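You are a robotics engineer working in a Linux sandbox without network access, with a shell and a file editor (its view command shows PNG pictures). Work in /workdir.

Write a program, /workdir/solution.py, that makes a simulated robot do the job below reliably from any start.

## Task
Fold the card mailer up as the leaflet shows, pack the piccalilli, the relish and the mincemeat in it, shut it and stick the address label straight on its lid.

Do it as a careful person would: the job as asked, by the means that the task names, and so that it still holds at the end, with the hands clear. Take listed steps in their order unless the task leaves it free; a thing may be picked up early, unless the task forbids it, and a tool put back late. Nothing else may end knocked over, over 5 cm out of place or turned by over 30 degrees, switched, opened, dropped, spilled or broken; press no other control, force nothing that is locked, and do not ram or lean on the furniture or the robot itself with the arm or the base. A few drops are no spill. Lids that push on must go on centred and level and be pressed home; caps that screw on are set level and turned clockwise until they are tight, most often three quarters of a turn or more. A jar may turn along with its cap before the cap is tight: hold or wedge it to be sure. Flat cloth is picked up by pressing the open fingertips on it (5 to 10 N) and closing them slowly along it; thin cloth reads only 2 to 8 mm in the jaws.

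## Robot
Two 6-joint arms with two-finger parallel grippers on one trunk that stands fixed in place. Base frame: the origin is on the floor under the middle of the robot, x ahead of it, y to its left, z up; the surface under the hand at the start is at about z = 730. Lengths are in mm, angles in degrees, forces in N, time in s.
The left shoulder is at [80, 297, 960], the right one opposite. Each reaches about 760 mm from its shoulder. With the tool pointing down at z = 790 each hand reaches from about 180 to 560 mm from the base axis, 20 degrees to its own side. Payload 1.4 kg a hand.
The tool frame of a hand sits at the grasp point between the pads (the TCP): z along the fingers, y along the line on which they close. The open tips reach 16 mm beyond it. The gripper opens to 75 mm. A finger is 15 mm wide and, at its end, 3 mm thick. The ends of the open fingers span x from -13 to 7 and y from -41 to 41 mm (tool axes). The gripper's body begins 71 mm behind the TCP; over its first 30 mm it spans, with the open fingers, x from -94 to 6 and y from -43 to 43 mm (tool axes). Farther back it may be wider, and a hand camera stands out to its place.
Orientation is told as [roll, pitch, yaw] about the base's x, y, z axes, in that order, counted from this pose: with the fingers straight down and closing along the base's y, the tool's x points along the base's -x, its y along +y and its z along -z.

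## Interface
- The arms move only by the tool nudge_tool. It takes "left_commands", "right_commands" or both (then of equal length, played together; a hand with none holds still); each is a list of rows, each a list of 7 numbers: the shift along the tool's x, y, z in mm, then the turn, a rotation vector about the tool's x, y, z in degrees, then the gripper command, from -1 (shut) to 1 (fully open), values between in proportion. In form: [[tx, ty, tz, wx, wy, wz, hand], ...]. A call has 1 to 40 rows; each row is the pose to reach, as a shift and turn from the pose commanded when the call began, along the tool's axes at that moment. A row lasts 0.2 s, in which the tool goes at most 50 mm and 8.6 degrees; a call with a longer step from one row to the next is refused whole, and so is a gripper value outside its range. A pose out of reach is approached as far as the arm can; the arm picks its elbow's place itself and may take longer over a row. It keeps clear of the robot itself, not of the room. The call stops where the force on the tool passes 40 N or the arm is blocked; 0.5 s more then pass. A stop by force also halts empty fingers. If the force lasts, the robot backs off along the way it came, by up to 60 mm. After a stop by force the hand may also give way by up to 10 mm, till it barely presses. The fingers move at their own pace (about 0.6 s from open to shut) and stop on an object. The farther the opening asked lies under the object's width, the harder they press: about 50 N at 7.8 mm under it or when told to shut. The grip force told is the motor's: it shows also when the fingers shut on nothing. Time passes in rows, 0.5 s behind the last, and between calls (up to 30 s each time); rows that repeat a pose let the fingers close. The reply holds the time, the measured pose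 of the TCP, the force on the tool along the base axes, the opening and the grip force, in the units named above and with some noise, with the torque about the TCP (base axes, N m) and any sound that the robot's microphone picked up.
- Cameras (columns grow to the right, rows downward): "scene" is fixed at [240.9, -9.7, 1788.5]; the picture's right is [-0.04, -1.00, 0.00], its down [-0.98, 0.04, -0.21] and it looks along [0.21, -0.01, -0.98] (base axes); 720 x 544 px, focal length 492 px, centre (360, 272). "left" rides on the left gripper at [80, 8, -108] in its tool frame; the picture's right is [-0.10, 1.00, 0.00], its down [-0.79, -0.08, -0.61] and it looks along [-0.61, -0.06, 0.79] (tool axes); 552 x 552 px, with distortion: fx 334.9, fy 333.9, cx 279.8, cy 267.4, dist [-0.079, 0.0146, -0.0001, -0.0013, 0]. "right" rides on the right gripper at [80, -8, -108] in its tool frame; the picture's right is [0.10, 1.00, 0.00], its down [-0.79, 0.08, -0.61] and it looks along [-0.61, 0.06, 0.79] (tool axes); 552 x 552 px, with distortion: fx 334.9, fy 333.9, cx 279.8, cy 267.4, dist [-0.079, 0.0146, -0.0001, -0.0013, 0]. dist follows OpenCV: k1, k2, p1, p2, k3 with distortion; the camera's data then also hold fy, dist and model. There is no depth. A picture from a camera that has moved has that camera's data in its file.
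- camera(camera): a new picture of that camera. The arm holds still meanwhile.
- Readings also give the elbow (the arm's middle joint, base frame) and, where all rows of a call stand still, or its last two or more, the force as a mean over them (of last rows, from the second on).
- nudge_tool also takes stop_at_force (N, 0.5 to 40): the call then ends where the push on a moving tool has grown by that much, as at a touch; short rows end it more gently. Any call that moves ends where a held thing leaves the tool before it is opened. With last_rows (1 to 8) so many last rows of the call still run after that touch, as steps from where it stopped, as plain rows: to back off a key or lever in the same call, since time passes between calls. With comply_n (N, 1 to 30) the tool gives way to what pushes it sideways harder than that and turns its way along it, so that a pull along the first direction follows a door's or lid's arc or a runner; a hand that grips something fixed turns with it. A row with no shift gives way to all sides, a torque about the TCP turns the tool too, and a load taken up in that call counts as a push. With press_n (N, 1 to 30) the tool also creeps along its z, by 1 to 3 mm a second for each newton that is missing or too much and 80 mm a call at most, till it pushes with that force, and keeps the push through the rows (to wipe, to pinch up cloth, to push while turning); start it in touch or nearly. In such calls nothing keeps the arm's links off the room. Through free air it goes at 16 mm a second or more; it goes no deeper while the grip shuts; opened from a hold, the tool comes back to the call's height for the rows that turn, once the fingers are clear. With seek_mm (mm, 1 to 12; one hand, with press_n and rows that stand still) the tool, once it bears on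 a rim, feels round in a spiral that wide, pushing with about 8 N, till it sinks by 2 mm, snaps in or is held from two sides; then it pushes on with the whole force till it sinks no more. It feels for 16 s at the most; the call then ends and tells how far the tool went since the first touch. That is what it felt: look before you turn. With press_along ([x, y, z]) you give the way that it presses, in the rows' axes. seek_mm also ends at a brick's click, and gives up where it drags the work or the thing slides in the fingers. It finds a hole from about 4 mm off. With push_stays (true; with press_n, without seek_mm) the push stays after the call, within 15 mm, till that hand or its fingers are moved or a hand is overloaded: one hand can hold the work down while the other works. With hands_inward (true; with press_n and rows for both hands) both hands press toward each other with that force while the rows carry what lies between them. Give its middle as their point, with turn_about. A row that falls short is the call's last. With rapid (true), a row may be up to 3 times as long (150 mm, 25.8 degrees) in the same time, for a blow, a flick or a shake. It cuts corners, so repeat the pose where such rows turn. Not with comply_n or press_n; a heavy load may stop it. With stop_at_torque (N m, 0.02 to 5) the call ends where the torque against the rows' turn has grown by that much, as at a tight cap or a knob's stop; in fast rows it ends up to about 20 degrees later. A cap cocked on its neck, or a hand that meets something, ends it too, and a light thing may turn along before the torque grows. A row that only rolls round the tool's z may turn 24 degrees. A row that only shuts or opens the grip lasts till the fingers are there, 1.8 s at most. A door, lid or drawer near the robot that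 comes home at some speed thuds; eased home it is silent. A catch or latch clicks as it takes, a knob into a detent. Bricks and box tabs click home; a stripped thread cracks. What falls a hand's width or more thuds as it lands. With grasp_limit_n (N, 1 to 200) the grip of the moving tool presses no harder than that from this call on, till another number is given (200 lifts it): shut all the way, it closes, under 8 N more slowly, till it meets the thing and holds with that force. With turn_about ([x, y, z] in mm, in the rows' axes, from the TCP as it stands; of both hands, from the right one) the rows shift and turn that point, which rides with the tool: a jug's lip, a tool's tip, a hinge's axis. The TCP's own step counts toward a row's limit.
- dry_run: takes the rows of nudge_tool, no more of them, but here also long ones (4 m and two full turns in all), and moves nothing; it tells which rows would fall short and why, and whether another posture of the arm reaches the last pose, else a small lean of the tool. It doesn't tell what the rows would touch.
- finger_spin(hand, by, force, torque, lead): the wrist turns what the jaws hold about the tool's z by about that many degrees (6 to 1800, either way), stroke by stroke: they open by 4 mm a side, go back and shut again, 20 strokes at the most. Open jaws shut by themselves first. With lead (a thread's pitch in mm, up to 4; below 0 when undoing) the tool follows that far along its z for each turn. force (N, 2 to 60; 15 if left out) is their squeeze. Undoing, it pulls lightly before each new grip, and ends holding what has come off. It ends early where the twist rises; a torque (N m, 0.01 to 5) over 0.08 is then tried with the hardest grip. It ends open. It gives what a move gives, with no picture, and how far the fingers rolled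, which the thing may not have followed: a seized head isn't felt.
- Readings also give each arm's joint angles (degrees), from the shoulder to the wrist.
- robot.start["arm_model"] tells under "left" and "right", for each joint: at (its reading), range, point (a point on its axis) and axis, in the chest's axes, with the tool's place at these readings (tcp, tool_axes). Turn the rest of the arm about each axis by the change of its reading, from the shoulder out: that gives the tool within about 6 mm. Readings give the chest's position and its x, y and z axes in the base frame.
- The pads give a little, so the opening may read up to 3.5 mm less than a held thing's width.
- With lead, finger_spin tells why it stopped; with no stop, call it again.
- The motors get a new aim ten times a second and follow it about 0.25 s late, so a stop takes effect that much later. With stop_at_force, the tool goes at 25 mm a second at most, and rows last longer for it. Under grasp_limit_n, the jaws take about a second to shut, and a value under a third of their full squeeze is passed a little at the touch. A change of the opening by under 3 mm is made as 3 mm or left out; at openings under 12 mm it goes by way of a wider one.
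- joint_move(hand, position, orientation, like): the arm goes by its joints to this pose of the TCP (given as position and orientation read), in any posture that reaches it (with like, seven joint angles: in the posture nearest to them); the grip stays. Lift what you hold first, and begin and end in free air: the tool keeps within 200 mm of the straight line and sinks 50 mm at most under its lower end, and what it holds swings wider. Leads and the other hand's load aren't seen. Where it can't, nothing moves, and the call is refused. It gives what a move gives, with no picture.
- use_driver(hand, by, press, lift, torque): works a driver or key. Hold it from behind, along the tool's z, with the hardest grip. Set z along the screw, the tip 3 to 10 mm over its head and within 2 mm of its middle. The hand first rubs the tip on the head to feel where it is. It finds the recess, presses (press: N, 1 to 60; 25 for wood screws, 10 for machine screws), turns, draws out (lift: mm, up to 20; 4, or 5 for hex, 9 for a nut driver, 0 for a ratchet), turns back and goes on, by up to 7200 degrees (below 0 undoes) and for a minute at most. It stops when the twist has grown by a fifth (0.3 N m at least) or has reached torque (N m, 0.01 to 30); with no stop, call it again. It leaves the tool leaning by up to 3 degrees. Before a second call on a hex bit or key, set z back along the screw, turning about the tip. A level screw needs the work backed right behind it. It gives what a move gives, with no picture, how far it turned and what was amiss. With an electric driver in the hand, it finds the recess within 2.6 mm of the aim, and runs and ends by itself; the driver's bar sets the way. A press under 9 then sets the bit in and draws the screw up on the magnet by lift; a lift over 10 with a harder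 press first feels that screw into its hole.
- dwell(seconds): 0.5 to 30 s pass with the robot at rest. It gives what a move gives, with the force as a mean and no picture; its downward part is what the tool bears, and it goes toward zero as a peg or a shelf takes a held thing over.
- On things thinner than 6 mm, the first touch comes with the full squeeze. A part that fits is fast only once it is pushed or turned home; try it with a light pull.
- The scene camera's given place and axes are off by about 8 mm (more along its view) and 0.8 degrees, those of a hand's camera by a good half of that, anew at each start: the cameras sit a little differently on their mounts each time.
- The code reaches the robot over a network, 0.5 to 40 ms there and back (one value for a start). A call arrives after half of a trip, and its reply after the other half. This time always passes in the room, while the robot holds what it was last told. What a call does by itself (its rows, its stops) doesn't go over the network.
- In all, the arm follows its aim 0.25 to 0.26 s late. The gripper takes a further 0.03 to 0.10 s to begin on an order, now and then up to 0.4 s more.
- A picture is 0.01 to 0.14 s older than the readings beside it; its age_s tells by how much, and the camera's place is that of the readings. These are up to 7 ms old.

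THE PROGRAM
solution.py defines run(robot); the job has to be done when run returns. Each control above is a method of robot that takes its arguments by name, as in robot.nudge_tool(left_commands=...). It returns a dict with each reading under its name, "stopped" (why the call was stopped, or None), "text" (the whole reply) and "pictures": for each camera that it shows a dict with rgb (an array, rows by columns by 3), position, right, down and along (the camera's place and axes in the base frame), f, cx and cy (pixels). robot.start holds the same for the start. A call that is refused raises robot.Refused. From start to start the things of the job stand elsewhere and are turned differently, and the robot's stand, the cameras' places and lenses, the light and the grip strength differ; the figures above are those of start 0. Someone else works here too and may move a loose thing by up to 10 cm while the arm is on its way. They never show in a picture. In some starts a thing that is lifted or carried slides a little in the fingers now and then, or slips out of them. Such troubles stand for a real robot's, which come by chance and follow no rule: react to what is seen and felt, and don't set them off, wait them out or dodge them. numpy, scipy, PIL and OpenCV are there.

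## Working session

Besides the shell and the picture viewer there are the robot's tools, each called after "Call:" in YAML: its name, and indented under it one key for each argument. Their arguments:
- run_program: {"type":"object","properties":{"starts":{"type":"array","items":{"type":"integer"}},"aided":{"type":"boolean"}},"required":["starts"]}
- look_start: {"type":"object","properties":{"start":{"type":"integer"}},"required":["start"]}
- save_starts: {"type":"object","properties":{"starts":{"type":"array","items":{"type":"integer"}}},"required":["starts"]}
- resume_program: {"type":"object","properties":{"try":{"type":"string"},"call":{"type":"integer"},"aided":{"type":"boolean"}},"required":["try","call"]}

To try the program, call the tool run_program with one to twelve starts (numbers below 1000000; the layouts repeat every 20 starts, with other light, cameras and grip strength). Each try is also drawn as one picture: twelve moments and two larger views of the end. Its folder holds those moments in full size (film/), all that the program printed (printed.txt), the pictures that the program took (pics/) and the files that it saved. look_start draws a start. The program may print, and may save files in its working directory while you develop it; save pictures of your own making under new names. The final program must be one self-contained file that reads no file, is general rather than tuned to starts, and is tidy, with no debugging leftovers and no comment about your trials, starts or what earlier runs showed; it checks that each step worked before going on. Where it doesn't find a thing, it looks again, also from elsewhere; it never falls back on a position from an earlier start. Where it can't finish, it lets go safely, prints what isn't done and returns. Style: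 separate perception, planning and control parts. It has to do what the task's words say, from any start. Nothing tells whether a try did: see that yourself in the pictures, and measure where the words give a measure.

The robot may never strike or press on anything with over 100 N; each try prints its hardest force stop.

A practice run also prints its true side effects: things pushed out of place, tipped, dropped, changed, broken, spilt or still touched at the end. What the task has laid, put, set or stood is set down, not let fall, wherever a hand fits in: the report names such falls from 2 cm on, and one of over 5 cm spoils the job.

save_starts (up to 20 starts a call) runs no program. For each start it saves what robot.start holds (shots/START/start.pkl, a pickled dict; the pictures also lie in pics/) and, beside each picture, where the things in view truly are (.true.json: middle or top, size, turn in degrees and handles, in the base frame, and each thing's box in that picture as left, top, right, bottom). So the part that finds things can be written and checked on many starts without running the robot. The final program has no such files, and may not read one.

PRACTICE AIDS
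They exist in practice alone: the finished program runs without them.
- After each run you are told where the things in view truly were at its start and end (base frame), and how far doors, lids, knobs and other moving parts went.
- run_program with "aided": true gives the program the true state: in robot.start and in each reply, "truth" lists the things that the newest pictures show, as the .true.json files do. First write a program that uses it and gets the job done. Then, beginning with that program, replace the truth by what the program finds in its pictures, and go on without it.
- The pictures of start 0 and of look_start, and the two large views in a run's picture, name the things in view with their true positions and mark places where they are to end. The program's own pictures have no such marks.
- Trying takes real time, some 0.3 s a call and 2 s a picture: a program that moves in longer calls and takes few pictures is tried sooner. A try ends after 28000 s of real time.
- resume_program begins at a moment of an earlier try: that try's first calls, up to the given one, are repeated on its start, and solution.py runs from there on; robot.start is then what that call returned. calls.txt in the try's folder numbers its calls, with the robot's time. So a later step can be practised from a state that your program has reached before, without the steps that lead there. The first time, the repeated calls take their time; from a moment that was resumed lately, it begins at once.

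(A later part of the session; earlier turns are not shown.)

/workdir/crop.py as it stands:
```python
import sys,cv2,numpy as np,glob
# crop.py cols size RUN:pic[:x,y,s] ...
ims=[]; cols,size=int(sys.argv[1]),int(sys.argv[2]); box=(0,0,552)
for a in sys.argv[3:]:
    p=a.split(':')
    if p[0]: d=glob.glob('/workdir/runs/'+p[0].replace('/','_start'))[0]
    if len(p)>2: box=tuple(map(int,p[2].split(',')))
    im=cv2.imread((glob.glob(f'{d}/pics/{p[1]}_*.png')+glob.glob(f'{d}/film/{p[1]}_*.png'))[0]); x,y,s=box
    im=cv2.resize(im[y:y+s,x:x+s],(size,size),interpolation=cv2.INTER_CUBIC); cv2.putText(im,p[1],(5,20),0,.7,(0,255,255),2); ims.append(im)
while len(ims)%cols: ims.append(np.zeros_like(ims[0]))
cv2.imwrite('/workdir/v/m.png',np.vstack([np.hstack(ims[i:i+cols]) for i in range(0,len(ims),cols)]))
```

Call:
run_program:
  starts: [441,442,443,444,445,446,447,448,450,452]

```text
start 441: the program ran to its end; ended at 1520 s after 683 calls; force stops 0; side effects: none; picture: runs/130_start441/film.png
truly, at the start (base frame, mm): card mailer middle [290.0, -125.0, 740.0], turned -90.0 degrees; piccalilli middle [212.0, 118.0, 758.0], turned -69.0 degrees; card mailer inside top [294.0, -125.0, 742.0], turned -90.0 degrees; relish middle [216.0, 194.0, 758.0], turned 151.0 degrees; mincemeat middle [531.0, 205.0, 758.0], turned 2.0 degrees; address label middle [408.0, -460.0, 814.0], turned -90.0 degrees; card mailer right back ear middle [367.0, -235.0, 740.0], turned to 0.0 degrees (shut 90.0, open 0.0); card mailer right outer wall middle [291.0, -243.0, 740.0], turned to 0.0 degrees (shut 90.0, open 0.0); card mailer left inner wall middle [289.0, 51.0, 740.0], turned to -0.0 degrees (shut 90.0, open 0.0); card mailer right wall top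 middle [291.0, -273.0, 740.0], turned to -0.0 degrees (shut 90.0, open 0.0); card mailer back wall middle [368.0, -125.0, 740.0], turned to -0.0 degrees (shut 90.0, open 0.0); card mailer left wall top middle [290.0, 22.0, 740.0], turned to -0.0 degrees (shut 90.0, open 0.0); parcel project board middle [357.0, -125.0, 734.0], turned -90.0 degrees; card mailer right inner wall middle [291.0, -302.0, 740.0], turned to -0.0 degrees (shut 90.0, open 0.0); card mailer right lid wing middle [446.0, -223.0, 740.0], turned to 0.0 degrees (shut 90.0, open 0.0); card mailer left outer wall middle [290.0, -8.0, 740.0], turned to 0.0 degrees (shut 90.0, open 0.0)
truly, at the end (base frame, mm): address label middle [381.0, 31.0, 793.0], turned -90.0 degrees; label feeder middle [461.0, -460.0, 776.0], turned -88.0 degrees; card mailer left wall top middle [386.0, 132.0, 793.0], turned to 91.7 degrees (shut 90.0, open 0.0); card mailer left outer wall middle [386.0, 135.0, 767.0], turned to 89.5 degrees (shut 90.0, open 0.0); card mailer left lid wing middle [386.0, 123.0, 772.0], turned to 91.9 degrees (shut 90.0, open 0.0); parcel project board middle [357.0, -125.0, 734.0], turned -90.0 degrees
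truly, parts that move: card mailer right back ear turns from 90 (shut) to 0 (open) degrees: 0 at the start, -30.9 to 159.5 on the way, 89.4 at the end; card mailer right outer wall turns from 90 (shut) to 0 (open) degrees: 0 at the start, 0 to 90.5 on the way, 89.5 at the end; card mailer left inner wall turns from 90 (shut) to 0 (open) degrees: -0 at the start, -0 to 110.4 on the way, 87.6 at the end; card mailer right wall top turns from 90 (shut) to 0 (open) degrees: -0 at the start, -0 to 96.7 on the way, 91.5 at the end; card mailer back wall turns from 90 (shut) to 0 (open) degrees: -0 at the start, -0 to 149.6 on the way, 91.2 at the end; card mailer left wall top turns from 90 (shut) to 0 (open) degrees: -0 at the start, -0.4 to 99 on the way, 91.7 at the end; card mailer right inner wall turns from 90 (shut) to 0 (open) degrees: -0 at the start, -0 to 108.1 on the way, 87.7 at the end; card mailer right lid wing turns from 90 (shut) to 0 (open) degrees: 0 at the start, -1.2 to 159.9 on the way, 93 at the end
The mailer is folded, packed, shut and labelled.

start 442: the program ran to its end; ended at 1522 s after 712 calls; force stops 1, the hardest at 40 N; side effects: none; picture: runs/130_start442/film.png
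truly, at the start (base frame, mm): card mailer middle [347.0, -30.0, 740.0], turned -90.0 degrees; piccalilli middle [340.0, 287.0, 758.0], turned 177.0 degrees; card mailer inside top [351.0, -30.0, 742.0], turned -90.0 degrees; relish middle [282.0, 208.0, 758.0], turned -91.0 degrees; mincemeat middle [600.0, 274.0, 758.0], turned -96.0 degrees; address label middle [461.0, -365.0, 814.0], turned -90.0 degrees; card mailer left inner wall middle [348.0, 147.0, 740.0], turned to -0.0 degrees (shut 90.0, open 0.0); card mailer left wall top middle [348.0, 118.0, 740.0], turned to -0.0 degrees (shut 90.0, open 0.0); card mailer left outer wall middle [347.0, 88.0, 740.0], turned to 0.0 degrees (shut 90.0, open 0.0); card mailer left back ear middle [424.0, 80.0, 740.0], turned to 0.0 degrees (shut 90.0, open 0.0); card mailer left front ear middle [271.0, 81.0, 740.0], turned to -0.0 degrees (shut 90.0, open 0.0); label feeder middle [513.0, -365.0, 776.0], turned -90.0 degrees; card mailer left lid wing middle [502.0, 68.0, 740.0], turned to 0.0 degrees (shut 90.0, open 0.0); card mailer back wall middle [425.0, -30.0, 740.0], turned to -0.0 degrees (shut 90.0, open 0.0); parcel project board middle [414.0, -30.0, 734.0], turned -90.0 degrees; card mailer front wall middle [269.0, -29.0, 740.0], turned to 0.0 degrees (shut 90.0, open 0.0)
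truly, at the end (base frame, mm): address label middle [390.0, 16.0, 793.0], turned -92.0 degrees; label feeder middle [513.0, -366.0, 776.0], turned -90.0 degrees; card mailer left wall top middle [389.0, 131.0, 793.0], turned to 91.0 degrees (shut 90.0, open 0.0); card mailer left outer wall middle [389.0, 134.0, 767.0], turned to 89.5 degrees (shut 90.0, open 0.0); card mailer left inner wall middle [389.0, 127.0, 768.0], turned to 88.2 degrees (shut 90.0, open 0.0); card mailer left lid wing middle [390.0, 122.0, 772.0], turned to 91.0 degrees (shut 90.0, open 0.0)
truly, parts that move: card mailer left inner wall turns from 90 (shut) to 0 (open) degrees: -0 at the start, -0 to 110.3 on the way, 88.2 at the end; card mailer left wall top turns from 90 (shut) to 0 (open) degrees: -0 at the start, -0.4 to 99.4 on the way, 91 at the end; card mailer left outer wall turns from 90 (shut) to 0 (open) degrees: 0 at the start, -1.5 to 90.5 on the way, 89.5 at the end; card mailer left back ear turns from 90 (shut) to 0 (open) degrees: 0 at the start, -37.9 to 153.6 on the way, 89.4 at the end; card mailer left front ear turns from 90 (shut) to 0 (open) degrees: -0 at the start, -4.8 to 157.1 on the way, 89.4 at the end; card mailer left lid wing turns from 90 (shut) to 0 (open) degrees: 0 at the start, -0.1 to 160.3 on the way, 91 at the end; card mailer back wall turns from 90 (shut) to 0 (open) degrees: -0 at the start, -0 to 151.5 on the way, 91.2 at the end; card mailer front wall turns from 90 (shut) to 0 (open) degrees: 0 at the start, 0 to 137 on the way, 89.3 at the end
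Could not move the relish aside: the relish is not in the hand.
The mailer is folded, packed, shut and labelled.

start 443: the program ran to its end; ended at 1444 s after 676 calls; force stops 0; side effects: none; picture: runs/130_start443/film.png
truly, at the start (base frame, mm): card mailer middle [349.0, -8.0, 740.0], turned -91.0 degrees; piccalilli middle [260.0, 202.0, 758.0], turned 142.0 degrees; card mailer inside top [353.0, -8.0, 742.0], turned -91.0 degrees; relish middle [445.0, 331.0, 758.0], turned -91.0 degrees; mincemeat middle [607.0, 319.0, 758.0], turned 10.0 degrees; address label middle [460.0, -344.0, 814.0], turned -91.0 degrees; label feeder middle [512.0, -345.0, 776.0], turned -91.0 degrees; card mailer right inner wall middle [346.0, -184.0, 740.0], turned to -0.0 degrees (shut 90.0, open 0.0); card mailer right wall top middle [346.0, -155.0, 740.0], turned to -0.0 degrees (shut 90.0, open 0.0); card mailer right outer wall middle [347.0, -125.0, 740.0], turned to 0.0 degrees (shut 90.0, open 0.0); card mailer right front ear middle [270.0, -116.0, 740.0], turned to -0.0 degrees (shut 90.0, open 0.0); card mailer right back ear middle [424.0, -118.0, 740.0], turned to 0.0 degrees (shut 90.0, open 0.0)
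truly, at the end (base frame, mm): address label middle [377.0, 19.0, 793.0], turned -89.0 degrees; label feeder middle [513.0, -345.0, 776.0], turned -90.0 degrees; card mailer left wall top middle [385.0, 128.0, 793.0], turned to 91.4 degrees (shut 90.0, open 0.0); card mailer left outer wall middle [385.0, 132.0, 767.0], turned to 89.5 degrees (shut 90.0, open 0.0); card mailer left inner wall middle [384.0, 125.0, 768.0], turned to 87.8 degrees (shut 90.0, open 0.0); card mailer left lid wing middle [385.0, 119.0, 772.0], turned to 93.5 degrees (shut 90.0, open 0.0)
truly, parts that move: card mailer right inner wall turns from 90 (shut) to 0 (open) degrees: -0 at the start, -0 to 110 on the way, 98.4 at the end; card mailer right wall top turns from 90 (shut) to 0 (open) degrees: -0 at the start, -0 to 98.7 on the way, 80.7 at the end; card mailer right outer wall turns from 90 (shut) to 0 (open) degrees: 0 at the start, 0 to 90.5 on the way, 89.5 at the end; card mailer right front ear turns from 90 (shut) to 0 (open) degrees: -0 at the start, -3.6 to 165 on the way, 89.4 at the end; card mailer right back ear turns from 90 (shut) to 0 (open) degrees: 0 at the start, -43.6 to 157.6 on the way, 89.5 at the end; card mailer left inner wall turns from 90 (shut) to 0 (open) degrees: -0 at the start, -0 to 108.5 on the way, 87.8 at the end; card mailer back wall turns from 90 (shut) to 0 (open) degrees: -0 at the start, -0 to 153.2 on the way, 91.2 at the end; card mailer lid turns from 90 (shut) to 0 (open) degrees: -0 at the start, -42.2 to 91.5 on the way, 91.5 at the end
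The mailer is folded, packed, shut and labelled.

start 444: the program ran to its end; ended at 1498 s after 689 calls; force stops 0; side effects: none; picture: runs/130_start444/film.png
truly, at the start (base frame, mm): card mailer middle [308.0, -75.0, 740.0], turned -90.0 degrees; piccalilli middle [305.0, 192.0, 758.0], turned 137.0 degrees; card mailer inside top [312.0, -75.0, 742.0], turned -90.0 degrees; relish middle [237.0, 204.0, 758.0], turned -174.0 degrees; mincemeat middle [543.0, 289.0, 758.0], turned -180.0 degrees; address label middle [424.0, -410.0, 814.0], turned -90.0 degrees; card mailer right outer wall middle [308.0, -193.0, 740.0], turned to 0.0 degrees (shut 90.0, open 0.0); card mailer back wall middle [386.0, -75.0, 740.0], turned to -0.0 degrees (shut 90.0, open 0.0); card mailer left inner wall middle [309.0, 101.0, 740.0], turned to -0.0 degrees (shut 90.0, open 0.0); card mailer front wall middle [231.0, -75.0, 740.0], turned to 0.0 degrees (shut 90.0, open 0.0); parcel project board middle [375.0, -75.0, 734.0], turned -90.0 degrees; card mailer right back ear middle [385.0, -185.0, 740.0], turned to 0.0 degrees (shut 90.0, open 0.0); card mailer right front ear middle [232.0, -185.0, 740.0], turned to -0.0 degrees (shut 90.0, open 0.0); card mailer right wall top middle [308.0, -223.0, 740.0], turned to -0.0 degrees (shut 90.0, open 0.0); card mailer left wall top middle [309.0, 72.0, 740.0], turned to -0.0 degrees (shut 90.0, open 0.0); card mailer right inner wall middle [308.0, -252.0, 740.0], turned to -0.0 degrees (shut 90.0, open 0.0)
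truly, at the end (base frame, mm): address label middle [383.0, 14.0, 793.0], turned -92.0 degrees; label feeder middle [476.0, -410.0, 776.0], turned -90.0 degrees; card mailer left wall top middle [385.0, 126.0, 793.0], turned to 90.6 degrees (shut 90.0, open 0.0); card mailer left outer wall middle [386.0, 129.0, 767.0], turned to 89.5 degrees (shut 90.0, open 0.0); card mailer left inner wall middle [385.0, 122.0, 768.0], turned to 88.7 degrees (shut 90.0, open 0.0); card mailer left lid wing middle [386.0, 117.0, 772.0], turned to 92.2 degrees (shut 90.0, open 0.0)
truly, parts that move: card mailer right outer wall turns from 90 (shut) to 0 (open) degrees: 0 at the start, 0 to 90.5 on the way, 89.5 at the end; card mailer back wall turns from 90 (shut) to 0 (open) degrees: -0 at the start, -0 to 150.7 on the way, 91.2 at the end; card mailer left inner wall turns from 90 (shut) to 0 (open) degrees: -0 at the start, -0 to 110 on the way, 88.7 at the end; card mailer front wall turns from 90 (shut) to 0 (open) degrees: 0 at the start, -0.1 to 137.4 on the way, 89.3 at the end; card mailer right back ear turns from 90 (shut) to 0 (open) degrees: 0 at the start, -35.3 to 158.3 on the way, 89.4 at the end; card mailer right front ear turns from 90 (shut) to 0 (open) degrees: -0 at the start, -5.6 to 152.4 on the way, 89.4 at the end; card mailer right wall top turns from 90 (shut) to 0 (open) degrees: -0 at the start, -0 to 98.5 on the way, 87.9 at the end; card mailer left wall top turns from 90 (shut) to 0 (open) degrees: -0 at the start, -0.3 to 99.1 on the way, 90.6 at the end
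The mailer is folded, packed, shut and labelled.

start 445: the program ran to its end; ended at 1470 s after 658 calls; force stops 0; side effects: none; picture: runs/130_start445/film.png
truly, at the start (base frame, mm): card mailer middle [295.0, -37.0, 740.0], turned -91.0 degrees; piccalilli middle [271.0, 256.0, 758.0], turned -127.0 degrees; card mailer inside top [299.0, -37.0, 742.0], turned -91.0 degrees; relish middle [266.0, 326.0, 758.0], turned -174.0 degrees; mincemeat middle [475.0, 251.0, 758.0], turned -76.0 degrees; address label middle [407.0, -373.0, 814.0], turned -91.0 degrees; card mailer back wall middle [373.0, -38.0, 740.0], turned to -0.0 degrees (shut 90.0, open 0.0); card mailer right outer wall middle [293.0, -154.0, 740.0], turned to 0.0 degrees (shut 90.0, open 0.0); parcel project board middle [362.0, -38.0, 734.0], turned -91.0 degrees; card mailer right back ear middle [370.0, -148.0, 740.0], turned to 0.0 degrees (shut 90.0, open 0.0); card mailer left inner wall middle [297.0, 139.0, 740.0], turned to -0.0 degrees (shut 90.0, open 0.0); card mailer right wall top middle [293.0, -184.0, 740.0], turned to -0.0 degrees (shut 90.0, open 0.0); card mailer front wall middle [217.0, -36.0, 740.0], turned to 0.0 degrees (shut 90.0, open 0.0); card mailer left wall top middle [297.0, 110.0, 740.0], turned to -0.0 degrees (shut 90.0, open 0.0); card mailer right front ear middle [217.0, -146.0, 740.0], turned to -0.0 degrees (shut 90.0, open 0.0); card mailer right inner wall middle [293.0, -213.0, 740.0], turned to -0.0 degrees (shut 90.0, open 0.0)
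truly, at the end (base frame, mm): address label middle [382.0, 22.0, 793.0], turned -92.0 degrees; label feeder middle [459.0, -374.0, 776.0], turned -90.0 degrees; card mailer left wall top middle [385.0, 128.0, 793.0], turned to 90.9 degrees (shut 90.0, open 0.0); card mailer left outer wall middle [385.0, 131.0, 767.0], turned to 89.5 degrees (shut 90.0, open 0.0); card mailer left lid wing middle [386.0, 119.0, 772.0], turned to 92.7 degrees (shut 90.0, open 0.0)
truly, parts that move: card mailer back wall turns from 90 (shut) to 0 (open) degrees: -0 at the start, -0.1 to 151.2 on the way, 91.2 at the end; card mailer right outer wall turns from 90 (shut) to 0 (open) degrees: 0 at the start, 0 to 90.5 on the way, 89.5 at the end; card mailer right back ear turns from 90 (shut) to 0 (open) degrees: 0 at the start, -36.9 to 159.3 on the way, 89.4 at the end; card mailer left inner wall turns from 90 (shut) to 0 (open) degrees: -0 at the start, -0 to 110 on the way, 88.3 at the end; card mailer right wall top turns from 90 (shut) to 0 (open) degrees: -0 at the start, -0 to 98 on the way, 89.3 at the end; card mailer front wall turns from 90 (shut) to 0 (open) degrees: 0 at the start, 0 to 136.4 on the way, 89.3 at the end; card mailer left wall top turns from 90 (shut) to 0 (open) degrees: -0 at the start, -0.3 to 98.7 on the way, 90.9 at the end; card mailer right front ear turns from 90 (shut) to 0 (open) degrees: -0 at the start, -3.8 to 159.7 on the way, 89.4 at the end
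The mailer is folded, packed, shut and labelled.

start 446: the program ran to its end; ended at 1471 s after 671 calls; force stops 0; side effects: none; picture: runs/130_start446/film.png
truly, at the start (base frame, mm): card mailer middle [386.0, -10.0, 740.0], turned -90.0 degrees; piccalilli middle [323.0, 312.0, 758.0], turned 46.0 degrees; card mailer inside top [390.0, -10.0, 742.0], turned -90.0 degrees; relish middle [481.0, 329.0, 758.0], turned -90.0 degrees; mincemeat middle [629.0, 330.0, 758.0], turned 55.0 degrees; address label middle [499.0, -346.0, 814.0], turned -90.0 degrees; card mailer right front ear middle [308.0, -119.0, 740.0], turned to -0.0 degrees (shut 90.0, open 0.0); card mailer right outer wall middle [385.0, -128.0, 740.0], turned to 0.0 degrees (shut 90.0, open 0.0); card mailer right wall top middle [385.0, -157.0, 740.0], turned to -0.0 degrees (shut 90.0, open 0.0); card mailer front wall middle [308.0, -9.0, 740.0], turned to 0.0 degrees (shut 90.0, open 0.0); card mailer right inner wall middle [384.0, -186.0, 740.0], turned to -0.0 degrees (shut 90.0, open 0.0); card mailer right back ear middle [462.0, -121.0, 740.0], turned to 0.0 degrees (shut 90.0, open 0.0); parcel project board middle [453.0, -11.0, 734.0], turned -90.0 degrees; card mailer back wall middle [464.0, -11.0, 740.0], turned to -0.0 degrees (shut 90.0, open 0.0); card mailer left front ear middle [310.0, 100.0, 740.0], turned to -0.0 degrees (shut 90.0, open 0.0); card mailer left outer wall middle [387.0, 107.0, 740.0], turned to 0.0 degrees (shut 90.0, open 0.0)
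truly, at the end (base frame, mm): address label middle [382.0, 23.0, 793.0], turned -93.0 degrees; label feeder middle [551.0, -347.0, 776.0], turned -90.0 degrees; card mailer left wall top middle [386.0, 130.0, 793.0], turned to 90.7 degrees (shut 90.0, open 0.0); card mailer left outer wall middle [386.0, 134.0, 767.0], turned to 89.5 degrees (shut 90.0, open 0.0); card mailer left lid wing middle [387.0, 121.0, 772.0], turned to 92.9 degrees (shut 90.0, open 0.0)
truly, parts that move: card mailer right front ear turns from 90 (shut) to 0 (open) degrees: -0 at the start, -0.6 to 159.6 on the way, 89.4 at the end; card mailer right outer wall turns from 90 (shut) to 0 (open) degrees: 0 at the start, 0 to 90.5 on the way, 89.5 at the end; card mailer right wall top turns from 90 (shut) to 0 (open) degrees: -0 at the start, -0 to 97.7 on the way, 86.2 at the end; card mailer front wall turns from 90 (shut) to 0 (open) degrees: 0 at the start, 0 to 134.5 on the way, 89.3 at the end; card mailer right inner wall turns from 90 (shut) to 0 (open) degrees: -0 at the start, -0 to 108.4 on the way, 93 at the end; card mailer right back ear turns from 90 (shut) to 0 (open) degrees: 0 at the start, -32.6 to 158.1 on the way, 89.4 at the end; card mailer back wall turns from 90 (shut) to 0 (open) degrees: -0 at the start, -0 to 150.1 on the way, 91.2 at the end; card mailer left front ear turns from 90 (shut) to 0 (open) degrees: -0 at the start, -0.6 to 162.9 on the way, 89.5 at the end
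Could not pack the piccalilli: the piccalilli is no longer where it was.
The mailer is folded, packed, shut and labelled.

start 447: the program ran to its end; ended at 1448 s after 655 calls; force stops 0; side effects: none; picture: runs/130_start447/film.png
truly, at the start (base frame, mm): card mailer middle [357.0, 18.0, 740.0], turned -90.0 degrees; piccalilli middle [330.0, 373.0, 758.0], turned 3.0 degrees; card mailer inside top [361.0, 18.0, 742.0], turned -90.0 degrees; relish middle [448.0, 358.0, 758.0], turned -90.0 degrees; mincemeat middle [534.0, 308.0, 758.0], turned -75.0 degrees; address label middle [474.0, -317.0, 814.0], turned -90.0 degrees; card mailer right front ear middle [281.0, -92.0, 740.0], turned to -0.0 degrees (shut 90.0, open 0.0); card mailer front wall middle [280.0, 17.0, 740.0], turned to 0.0 degrees (shut 90.0, open 0.0); card mailer right outer wall middle [358.0, -100.0, 740.0], turned to 0.0 degrees (shut 90.0, open 0.0); card mailer right wall top middle [358.0, -130.0, 740.0], turned to -0.0 degrees (shut 90.0, open 0.0); card mailer left inner wall middle [357.0, 194.0, 740.0], turned to -0.0 degrees (shut 90.0, open 0.0); card mailer right inner wall middle [358.0, -159.0, 740.0], turned to -0.0 degrees (shut 90.0, open 0.0); card mailer left wall top middle [357.0, 165.0, 740.0], turned to -0.0 degrees (shut 90.0, open 0.0); card mailer right back ear middle [434.0, -92.0, 740.0], turned to 0.0 degrees (shut 90.0, open 0.0); card mailer left outer wall middle [357.0, 135.0, 740.0], turned to 0.0 degrees (shut 90.0, open 0.0); parcel project board middle [424.0, 18.0, 734.0], turned -90.0 degrees
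truly, at the end (base frame, mm): address label middle [383.0, 17.0, 793.0], turned -93.0 degrees; label feeder middle [527.0, -317.0, 776.0], turned -90.0 degrees; card mailer left wall top middle [387.0, 127.0, 793.0], turned to 90.9 degrees (shut 90.0, open 0.0); card mailer left outer wall middle [387.0, 131.0, 767.0], turned to 89.5 degrees (shut 90.0, open 0.0); card mailer left inner wall middle [387.0, 123.0, 768.0], turned to 88.3 degrees (shut 90.0, open 0.0); card mailer left lid wing middle [388.0, 118.0, 772.0], turned to 92.8 degrees (shut 90.0, open 0.0)
truly, parts that move: card mailer right front ear turns from 90 (shut) to 0 (open) degrees: -0 at the start, -1.5 to 162.5 on the way, 89.4 at the end; card mailer front wall turns from 90 (shut) to 0 (open) degrees: 0 at the start, 0 to 135.1 on the way, 89.3 at the end; card mailer right outer wall turns from 90 (shut) to 0 (open) degrees: 0 at the start, 0 to 90.6 on the way, 89.5 at the end; card mailer right wall top turns from 90 (shut) to 0 (open) degrees: -0 at the start, -0 to 98.1 on the way, 83.8 at the end; card mailer left inner wall turns from 90 (shut) to 0 (open) degrees: -0 at the start, -0 to 108 on the way, 88.3 at the end; card mailer right inner wall turns from 90 (shut) to 0 (open) degrees: -0 at the start, -0 to 109.4 on the way, 95.4 at the end; card mailer left wall top turns from 90 (shut) to 0 (open) degrees: -0 at the start, -0.3 to 99.4 on the way, 90.9 at the end; card mailer right back ear turns from 90 (shut) to 0 (open) degrees: 0 at the start, -32 to 160 on the way, 89.4 at the end
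The mailer is folded, packed, shut and labelled.

start 448: the program ran to its end; ended at 1464 s after 664 calls; force stops 0; side effects: none; picture: runs/130_start448/film.png
truly, at the start (base frame, mm): card mailer middle [341.0, -46.0, 740.0], turned -90.0 degrees; piccalilli middle [284.0, 245.0, 758.0], turned -86.0 degrees; card mailer inside top [345.0, -46.0, 742.0], turned -90.0 degrees; relish middle [307.0, 318.0, 758.0], turned 2.0 degrees; mincemeat middle [589.0, 244.0, 758.0], turned 176.0 degrees; address label middle [455.0, -382.0, 814.0], turned -90.0 degrees; card mailer right outer wall middle [340.0, -163.0, 740.0], turned to 0.0 degrees (shut 90.0, open 0.0); card mailer right front ear middle [264.0, -155.0, 740.0], turned to -0.0 degrees (shut 90.0, open 0.0); card mailer front wall middle [264.0, -45.0, 740.0], turned to 0.0 degrees (shut 90.0, open 0.0); card mailer left inner wall middle [343.0, 131.0, 740.0], turned to -0.0 degrees (shut 90.0, open 0.0); card mailer right wall top middle [340.0, -193.0, 740.0], turned to -0.0 degrees (shut 90.0, open 0.0); card mailer left wall top middle [343.0, 102.0, 740.0], turned to -0.0 degrees (shut 90.0, open 0.0); card mailer right back ear middle [417.0, -156.0, 740.0], turned to 0.0 degrees (shut 90.0, open 0.0); card mailer right inner wall middle [340.0, -222.0, 740.0], turned to -0.0 degrees (shut 90.0, open 0.0); card mailer back wall middle [420.0, -46.0, 740.0], turned to -0.0 degrees (shut 90.0, open 0.0); parcel project board middle [408.0, -46.0, 734.0], turned -90.0 degrees
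truly, at the end (base frame, mm): address label middle [385.0, 18.0, 794.0], turned -90.0 degrees; label feeder middle [507.0, -382.0, 776.0], turned -90.0 degrees; card mailer left wall top middle [384.0, 129.0, 793.0], turned to 91.3 degrees (shut 90.0, open 0.0); card mailer left outer wall middle [384.0, 133.0, 767.0], turned to 89.5 degrees (shut 90.0, open 0.0); card mailer left inner wall middle [384.0, 125.0, 768.0], turned to 88.0 degrees (shut 90.0, open 0.0); card mailer left lid wing middle [385.0, 120.0, 772.0], turned to 93.0 degrees (shut 90.0, open 0.0)
truly, parts that move: card mailer right outer wall turns from 90 (shut) to 0 (open) degrees: 0 at the start, 0 to 90.5 on the way, 89.5 at the end; card mailer right front ear turns from 90 (shut) to 0 (open) degrees: -0 at the start, -2.5 to 156.9 on the way, 89.4 at the end; card mailer front wall turns from 90 (shut) to 0 (open) degrees: 0 at the start, 0 to 135.7 on the way, 89.3 at the end; card mailer left inner wall turns from 90 (shut) to 0 (open) degrees: -0 at the start, -0 to 108 on the way, 88 at the end; card mailer right wall top turns from 90 (shut) to 0 (open) degrees: -0 at the start, -0 to 99.2 on the way, 83.1 at the end; card mailer left wall top turns from 90 (shut) to 0 (open) degrees: -0 at the start, -0.3 to 99.4 on the way, 91.3 at the end; card mailer right back ear turns from 90 (shut) to 0 (open) degrees: 0 at the start, -45.9 to 158.9 on the way, 89.4 at the end; card mailer right inner wall turns from 90 (shut) to 0 (open) degrees: -0 at the start, -0 to 107.7 on the way, 96 at the end
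The mailer is folded, packed, shut and labelled.

start 450: the program ran to its end; ended at 1591 s after 737 calls; force stops 0; side effects: none; picture: runs/130_start450/film.png
truly, at the start (base frame, mm): card mailer middle [391.0, -155.0, 740.0], turned -91.0 degrees; piccalilli middle [318.0, 29.0, 758.0], turned -95.0 degrees; card mailer inside top [395.0, -155.0, 742.0], turned -91.0 degrees; relish middle [359.0, 141.0, 758.0], turned 171.0 degrees; mincemeat middle [625.0, 185.0, 758.0], turned -104.0 degrees; address label middle [499.0, -492.0, 814.0], turned -91.0 degrees; card mailer right front ear middle [312.0, -263.0, 740.0], turned to -0.0 degrees (shut 90.0, open 0.0); card mailer right outer wall middle [388.0, -272.0, 740.0], turned to 0.0 degrees (shut 90.0, open 0.0); card mailer right wall top middle [387.0, -302.0, 740.0], turned to -0.0 degrees (shut 90.0, open 0.0); card mailer right inner wall middle [387.0, -331.0, 740.0], turned to -0.0 degrees (shut 90.0, open 0.0); card mailer front wall middle [313.0, -153.0, 740.0], turned to 0.0 degrees (shut 90.0, open 0.0); card mailer right back ear middle [465.0, -266.0, 740.0], turned to 0.0 degrees (shut 90.0, open 0.0); card mailer back wall middle [469.0, -157.0, 740.0], turned to -0.0 degrees (shut 90.0, open 0.0); parcel project board middle [458.0, -156.0, 734.0], turned -91.0 degrees; card mailer right lid wing middle [544.0, -257.0, 740.0], turned to 0.0 degrees (shut 90.0, open 0.0); card mailer left front ear middle [316.0, -43.0, 740.0], turned to -0.0 degrees (shut 90.0, open 0.0)
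truly, at the end (base frame, mm): address label middle [379.0, 26.0, 793.0], turned -89.0 degrees; label feeder middle [551.0, -494.0, 776.0], turned -91.0 degrees; card mailer left wall top middle [384.0, 128.0, 793.0], turned to 91.0 degrees (shut 90.0, open 0.0); card mailer left outer wall middle [384.0, 132.0, 767.0], turned to 89.5 degrees (shut 90.0, open 0.0); card mailer left lid wing middle [384.0, 119.0, 772.0], turned to 91.8 degrees (shut 90.0, open 0.0)
truly, parts that move: card mailer right front ear turns from 90 (shut) to 0 (open) degrees: -0 at the start, -3.7 to 159.9 on the way, 89.4 at the end; card mailer right outer wall turns from 90 (shut) to 0 (open) degrees: 0 at the start, 0 to 90.5 on the way, 89.5 at the end; card mailer right wall top turns from 90 (shut) to 0 (open) degrees: -0 at the start, -0 to 99.1 on the way, 85.5 at the end; card mailer right inner wall turns from 90 (shut) to 0 (open) degrees: -0 at the start, -0 to 108.7 on the way, 93.7 at the end; card mailer front wall turns from 90 (shut) to 0 (open) degrees: 0 at the start, 0 to 136.4 on the way, 89.3 at the end; card mailer right back ear turns from 90 (shut) to 0 (open) degrees: 0 at the start, -36.8 to 155.2 on the way, 89.4 at the end; card mailer back wall turns from 90 (shut) to 0 (open) degrees: -0 at the start, -0 to 151.2 on the way, 91.2 at the end; card mailer right lid wing turns from 90 (shut) to 0 (open) degrees: 0 at the start, -0.1 to 161.2 on the way, 93.9 at the end
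Could not move the relish aside: the relish is not in the hand.
The mailer is folded, packed, shut and labelled.

start 452: the program ran to its end; ended at 1508 s after 707 calls; force stops 0; side effects: none; picture: runs/130_start452/film.png
truly, at the start (base frame, mm): card mailer middle [445.0, -100.0, 740.0], turned -90.0 degrees; piccalilli middle [369.0, 154.0, 758.0], turned 127.0 degrees; card mailer inside top [449.0, -100.0, 742.0], turned -90.0 degrees; relish middle [446.0, 166.0, 758.0], turned -111.0 degrees; mincemeat middle [722.0, 193.0, 755.0], turned -115.0 degrees; address label middle [561.0, -435.0, 814.0], turned -90.0 degrees; card mailer front wall middle [367.0, -100.0, 740.0], turned to 0.0 degrees (shut 90.0, open 0.0); card mailer right front ear middle [368.0, -210.0, 740.0], turned to -0.0 degrees (shut 90.0, open 0.0); card mailer left front ear middle [368.0, 10.0, 740.0], turned to -0.0 degrees (shut 90.0, open 0.0); card mailer right outer wall middle [445.0, -218.0, 740.0], turned to 0.0 degrees (shut 90.0, open 0.0); card mailer right wall top middle [445.0, -247.0, 740.0], turned to -0.0 degrees (shut 90.0, open 0.0); card mailer right inner wall middle [445.0, -276.0, 740.0], turned to -0.0 degrees (shut 90.0, open 0.0); card mailer left outer wall middle [445.0, 17.0, 740.0], turned to 0.0 degrees (shut 90.0, open 0.0); parcel project board middle [512.0, -100.0, 734.0], turned -90.0 degrees; card mailer back wall middle [523.0, -100.0, 740.0], turned to -0.0 degrees (shut 90.0, open 0.0); card mailer right back ear middle [522.0, -210.0, 740.0], turned to 0.0 degrees (shut 90.0, open 0.0)
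truly, at the end (base frame, mm): address label middle [387.0, 22.0, 793.0], turned -93.0 degrees; label feeder middle [613.0, -435.0, 776.0], turned -89.0 degrees; card mailer left wall top middle [387.0, 131.0, 794.0], turned to 90.0 degrees (shut 90.0, open 0.0); card mailer left outer wall middle [387.0, 134.0, 767.0], turned to 89.5 degrees (shut 90.0, open 0.0); card mailer left lid wing middle [387.0, 121.0, 772.0], turned to 93.8 degrees (shut 90.0, open 0.0)
truly, parts that move: card mailer front wall turns from 90 (shut) to 0 (open) degrees: 0 at the start, 0 to 134.6 on the way, 89.3 at the end; card mailer right front ear turns from 90 (shut) to 0 (open) degrees: -0 at the start, -1 to 161 on the way, 89.4 at the end; card mailer left front ear turns from 90 (shut) to 0 (open) degrees: -0 at the start, -1 to 162.7 on the way, 89.4 at the end; card mailer right outer wall turns from 90 (shut) to 0 (open) degrees: 0 at the start, 0 to 90.5 on the way, 89.5 at the end; card mailer right wall top turns from 90 (shut) to 0 (open) degrees: -0 at the start, -0 to 97.4 on the way, 83.2 at the end; card mailer right inner wall turns from 90 (shut) to 0 (open) degrees: -0 at the start, -0 to 109.6 on the way, 96 at the end; card mailer left outer wall turns from 90 (shut) to 0 (open) degrees: 0 at the start, -0.4 to 90.5 on the way, 89.5 at the end; card mailer back wall turns from 90 (shut) to 0 (open) degrees: -0 at the start, -0 to 149.8 on the way, 91.2 at the end
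The mailer is folded, packed, shut and labelled.
```

```bash
cd /workdir; cat > chk.py <<'EOF'
import sys,glob,cv2,numpy as np
rows=[[],[]]
for d in sorted(glob.glob(f'runs/{sys.argv[1]}_*')):
    fs=sorted(glob.glob(d+'/pics/*.png'),key=lambda f:int(f.split('/')[-1].split('_')[0]))
    n=[int(f.split('/')[-1].split('_')[0]) for f in fs]
    pairs=[i for i in range(len(fs)-1) if n[i+1]==n[i]+1 and 'left' in fs[i] and 'right' in fs[i+1]]
    for r,f,box in ((0,fs[pairs[-3]],(110,0,330)),(1,fs[-1],(100,20,370))):
        x,y,s=box; im=cv2.resize(cv2.imread(f)[y:y+s,x:x+s],(330,330)); cv2.putText(im,d[-3:]+':'+f.split('/')[-1][:5],(5,20),0,.6,(0,255,255),2); rows[r].append(im)
out=[]
for r in rows:
    while len(r)%5: r.append(0*r[0])
    out+=[np.hstack(r[i:i+5]) for i in range(0,len(r),5)]
cv2.imwrite('v/m.png',np.vstack(out))
EOF
python chk.py 130
```

```text
(no output)
```

View /workdir/v/m.png

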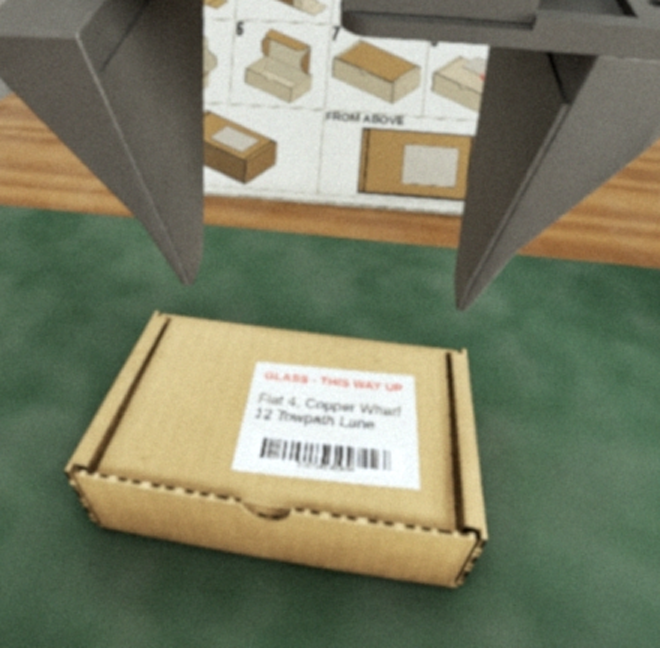

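```bash
cd /workdir; cmp solution.py v/solution_130.py && cmp solution.py runs/130_start441/solution.py && echo same; for s in 442 450; do echo == $s; grep -n joint_move runs/130_start$s/calls.txt | cut -d: -f2 | tr '\n' ';'; echo; ls runs/130_start$s/pics | grep png | awk -F_ '$1>=45 && $1<=175' | sed 's/.png//' | tr '\n' ' '; echo; done; f=$(ls runs/130_start443/pics/733_right.png); python - <<'EOF'
import cv2,numpy as np
a=cv2.imread('/workdir/runs/130_start443/pics/733_right.png'); a=cv2.rotate(a,cv2.ROTATE_180)
cv2.imwrite('/workdir/v/m.png',cv2.resize(a[120:552,60:500],(660,648),interpolation=cv2.INTER_CUBIC))
EOF
```

```text
same
== 442
115 250.0 s joint_move;117 251.8 s joint_move;635 1359.6 s joint_move;653 1381.8 s joint_move;655 1383.9 s joint_move;
046_right 048_right 051_right 055_right 057_right 060_right 062_right 065_right 067_right 070_right 073_right 075_right 078_right 080_right 084_right 087_right 089_left 092_left 094_left 096_left 109_left 110_right 112_left 115_left 117_left 119_left 130_left 149_left 150_right 171_left 172_right 
== 450
678 1448.0 s joint_move;680 1450.1 s joint_move;
045_left 050_right 053_right 055_right 058_right 061_right 063_right 066_right 068_right 071_right 073_right 076_right 078_right 081_right 083_right 087_right 089_right 092_left 094_left 096_left 099_left 110_left 112_left 115_left 127_left 128_right 131_left 136_left 147_left 149_left 151_left 154_left 158_left 169_left 171_left 173_left 175_left 
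```

View /workdir/v/m.png

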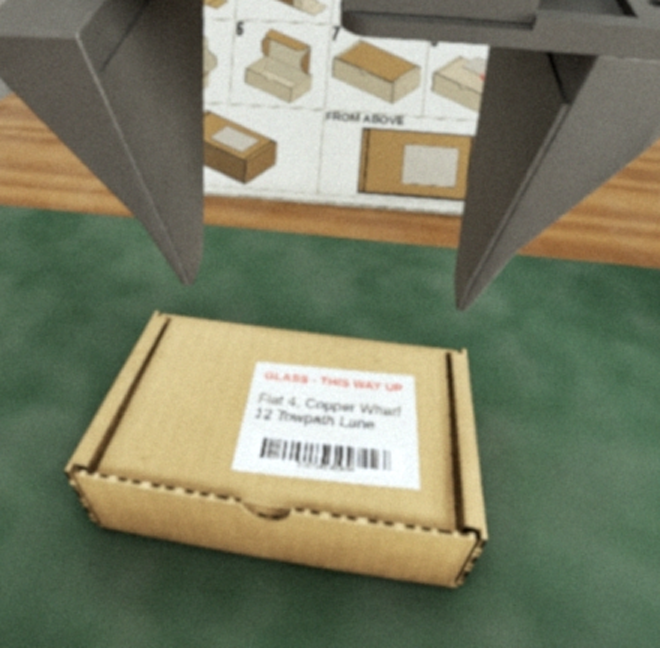

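```bash
cd /workdir && python crop.py 5 300 130/442:096:0,0,552 :109 :112 :119 :130 130/450:115 :127 :131 :136 :147; for s in 442 450; do echo == $s; awk '$1>=66 && $1<=122 {printf "%s:%s%s ", $1, $2, substr($4,1,1)}' runs/130_start$s/calls.txt; echo; done
```

```text
== 442
66:163.3n 67:163.3c 68:168.2n 69:168.2c 70:172.4n 71:172.4c 72:176.0n 73:176.0c 74:178.6n 75:178.7c 76:180.0n 77:181.3n 78:182.5n 79:185.8n 80:187.3n 81:188.1n 82:189.0n 83:190.3n 84:194.2n 85:197.2n 86:197.2c 87:197.2c 88:202.6n 89:202.6c 90:204.5n 91:204.5c 92:206.7n 93:206.7c 94:209.2n 95:209.2c 96:210.6n 97:211.9n 98:213.0n 99:215.1n 100:216.7n 101:221.8n 102:223.5n 103:225.7n 104:227.2n 105:227.2c 106:233.2n 107:234.7n 108:235.8n 109:237.0n 110:238.1n 111:240.4n 112:242.3n 113:244.6n 114:249.2n 115:250.0j 116:251.1n 117:251.8j 118:252.9n 119:254.9n 120:256.9n 121:261.3n 122:261.4c 
== 450
66:163.8c 67:167.5n 68:167.5c 69:174.8n 70:174.8c 71:178.8n 72:178.9c 73:183.0n 74:183.0c 75:185.5n 76:185.5c 77:186.9n 78:188.3n 79:189.4n 80:191.3n 81:192.9n 82:197.0n 83:198.7n 84:200.9n 85:202.5n 86:202.5c 87:206.4n 88:206.4c 89:209.1n 90:209.1c 91:210.5n 92:211.8n 93:213.0n 94:216.1n 95:217.7n 96:218.4n 97:219.3n 98:220.7n 99:224.7n 100:228.5n 101:228.6c 102:228.6c 103:234.2n 104:234.2c 105:238.6n 106:239.7n 107:240.8n 108:242.0n 109:242.0c 110:243.4n 111:244.7n 112:245.9n 113:248.0n 114:249.6n 115:251.4n 116:253.1n 117:254.6n 118:256.2n 119:256.2c 120:259.3n 121:259.3c 122:260.8n 
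```

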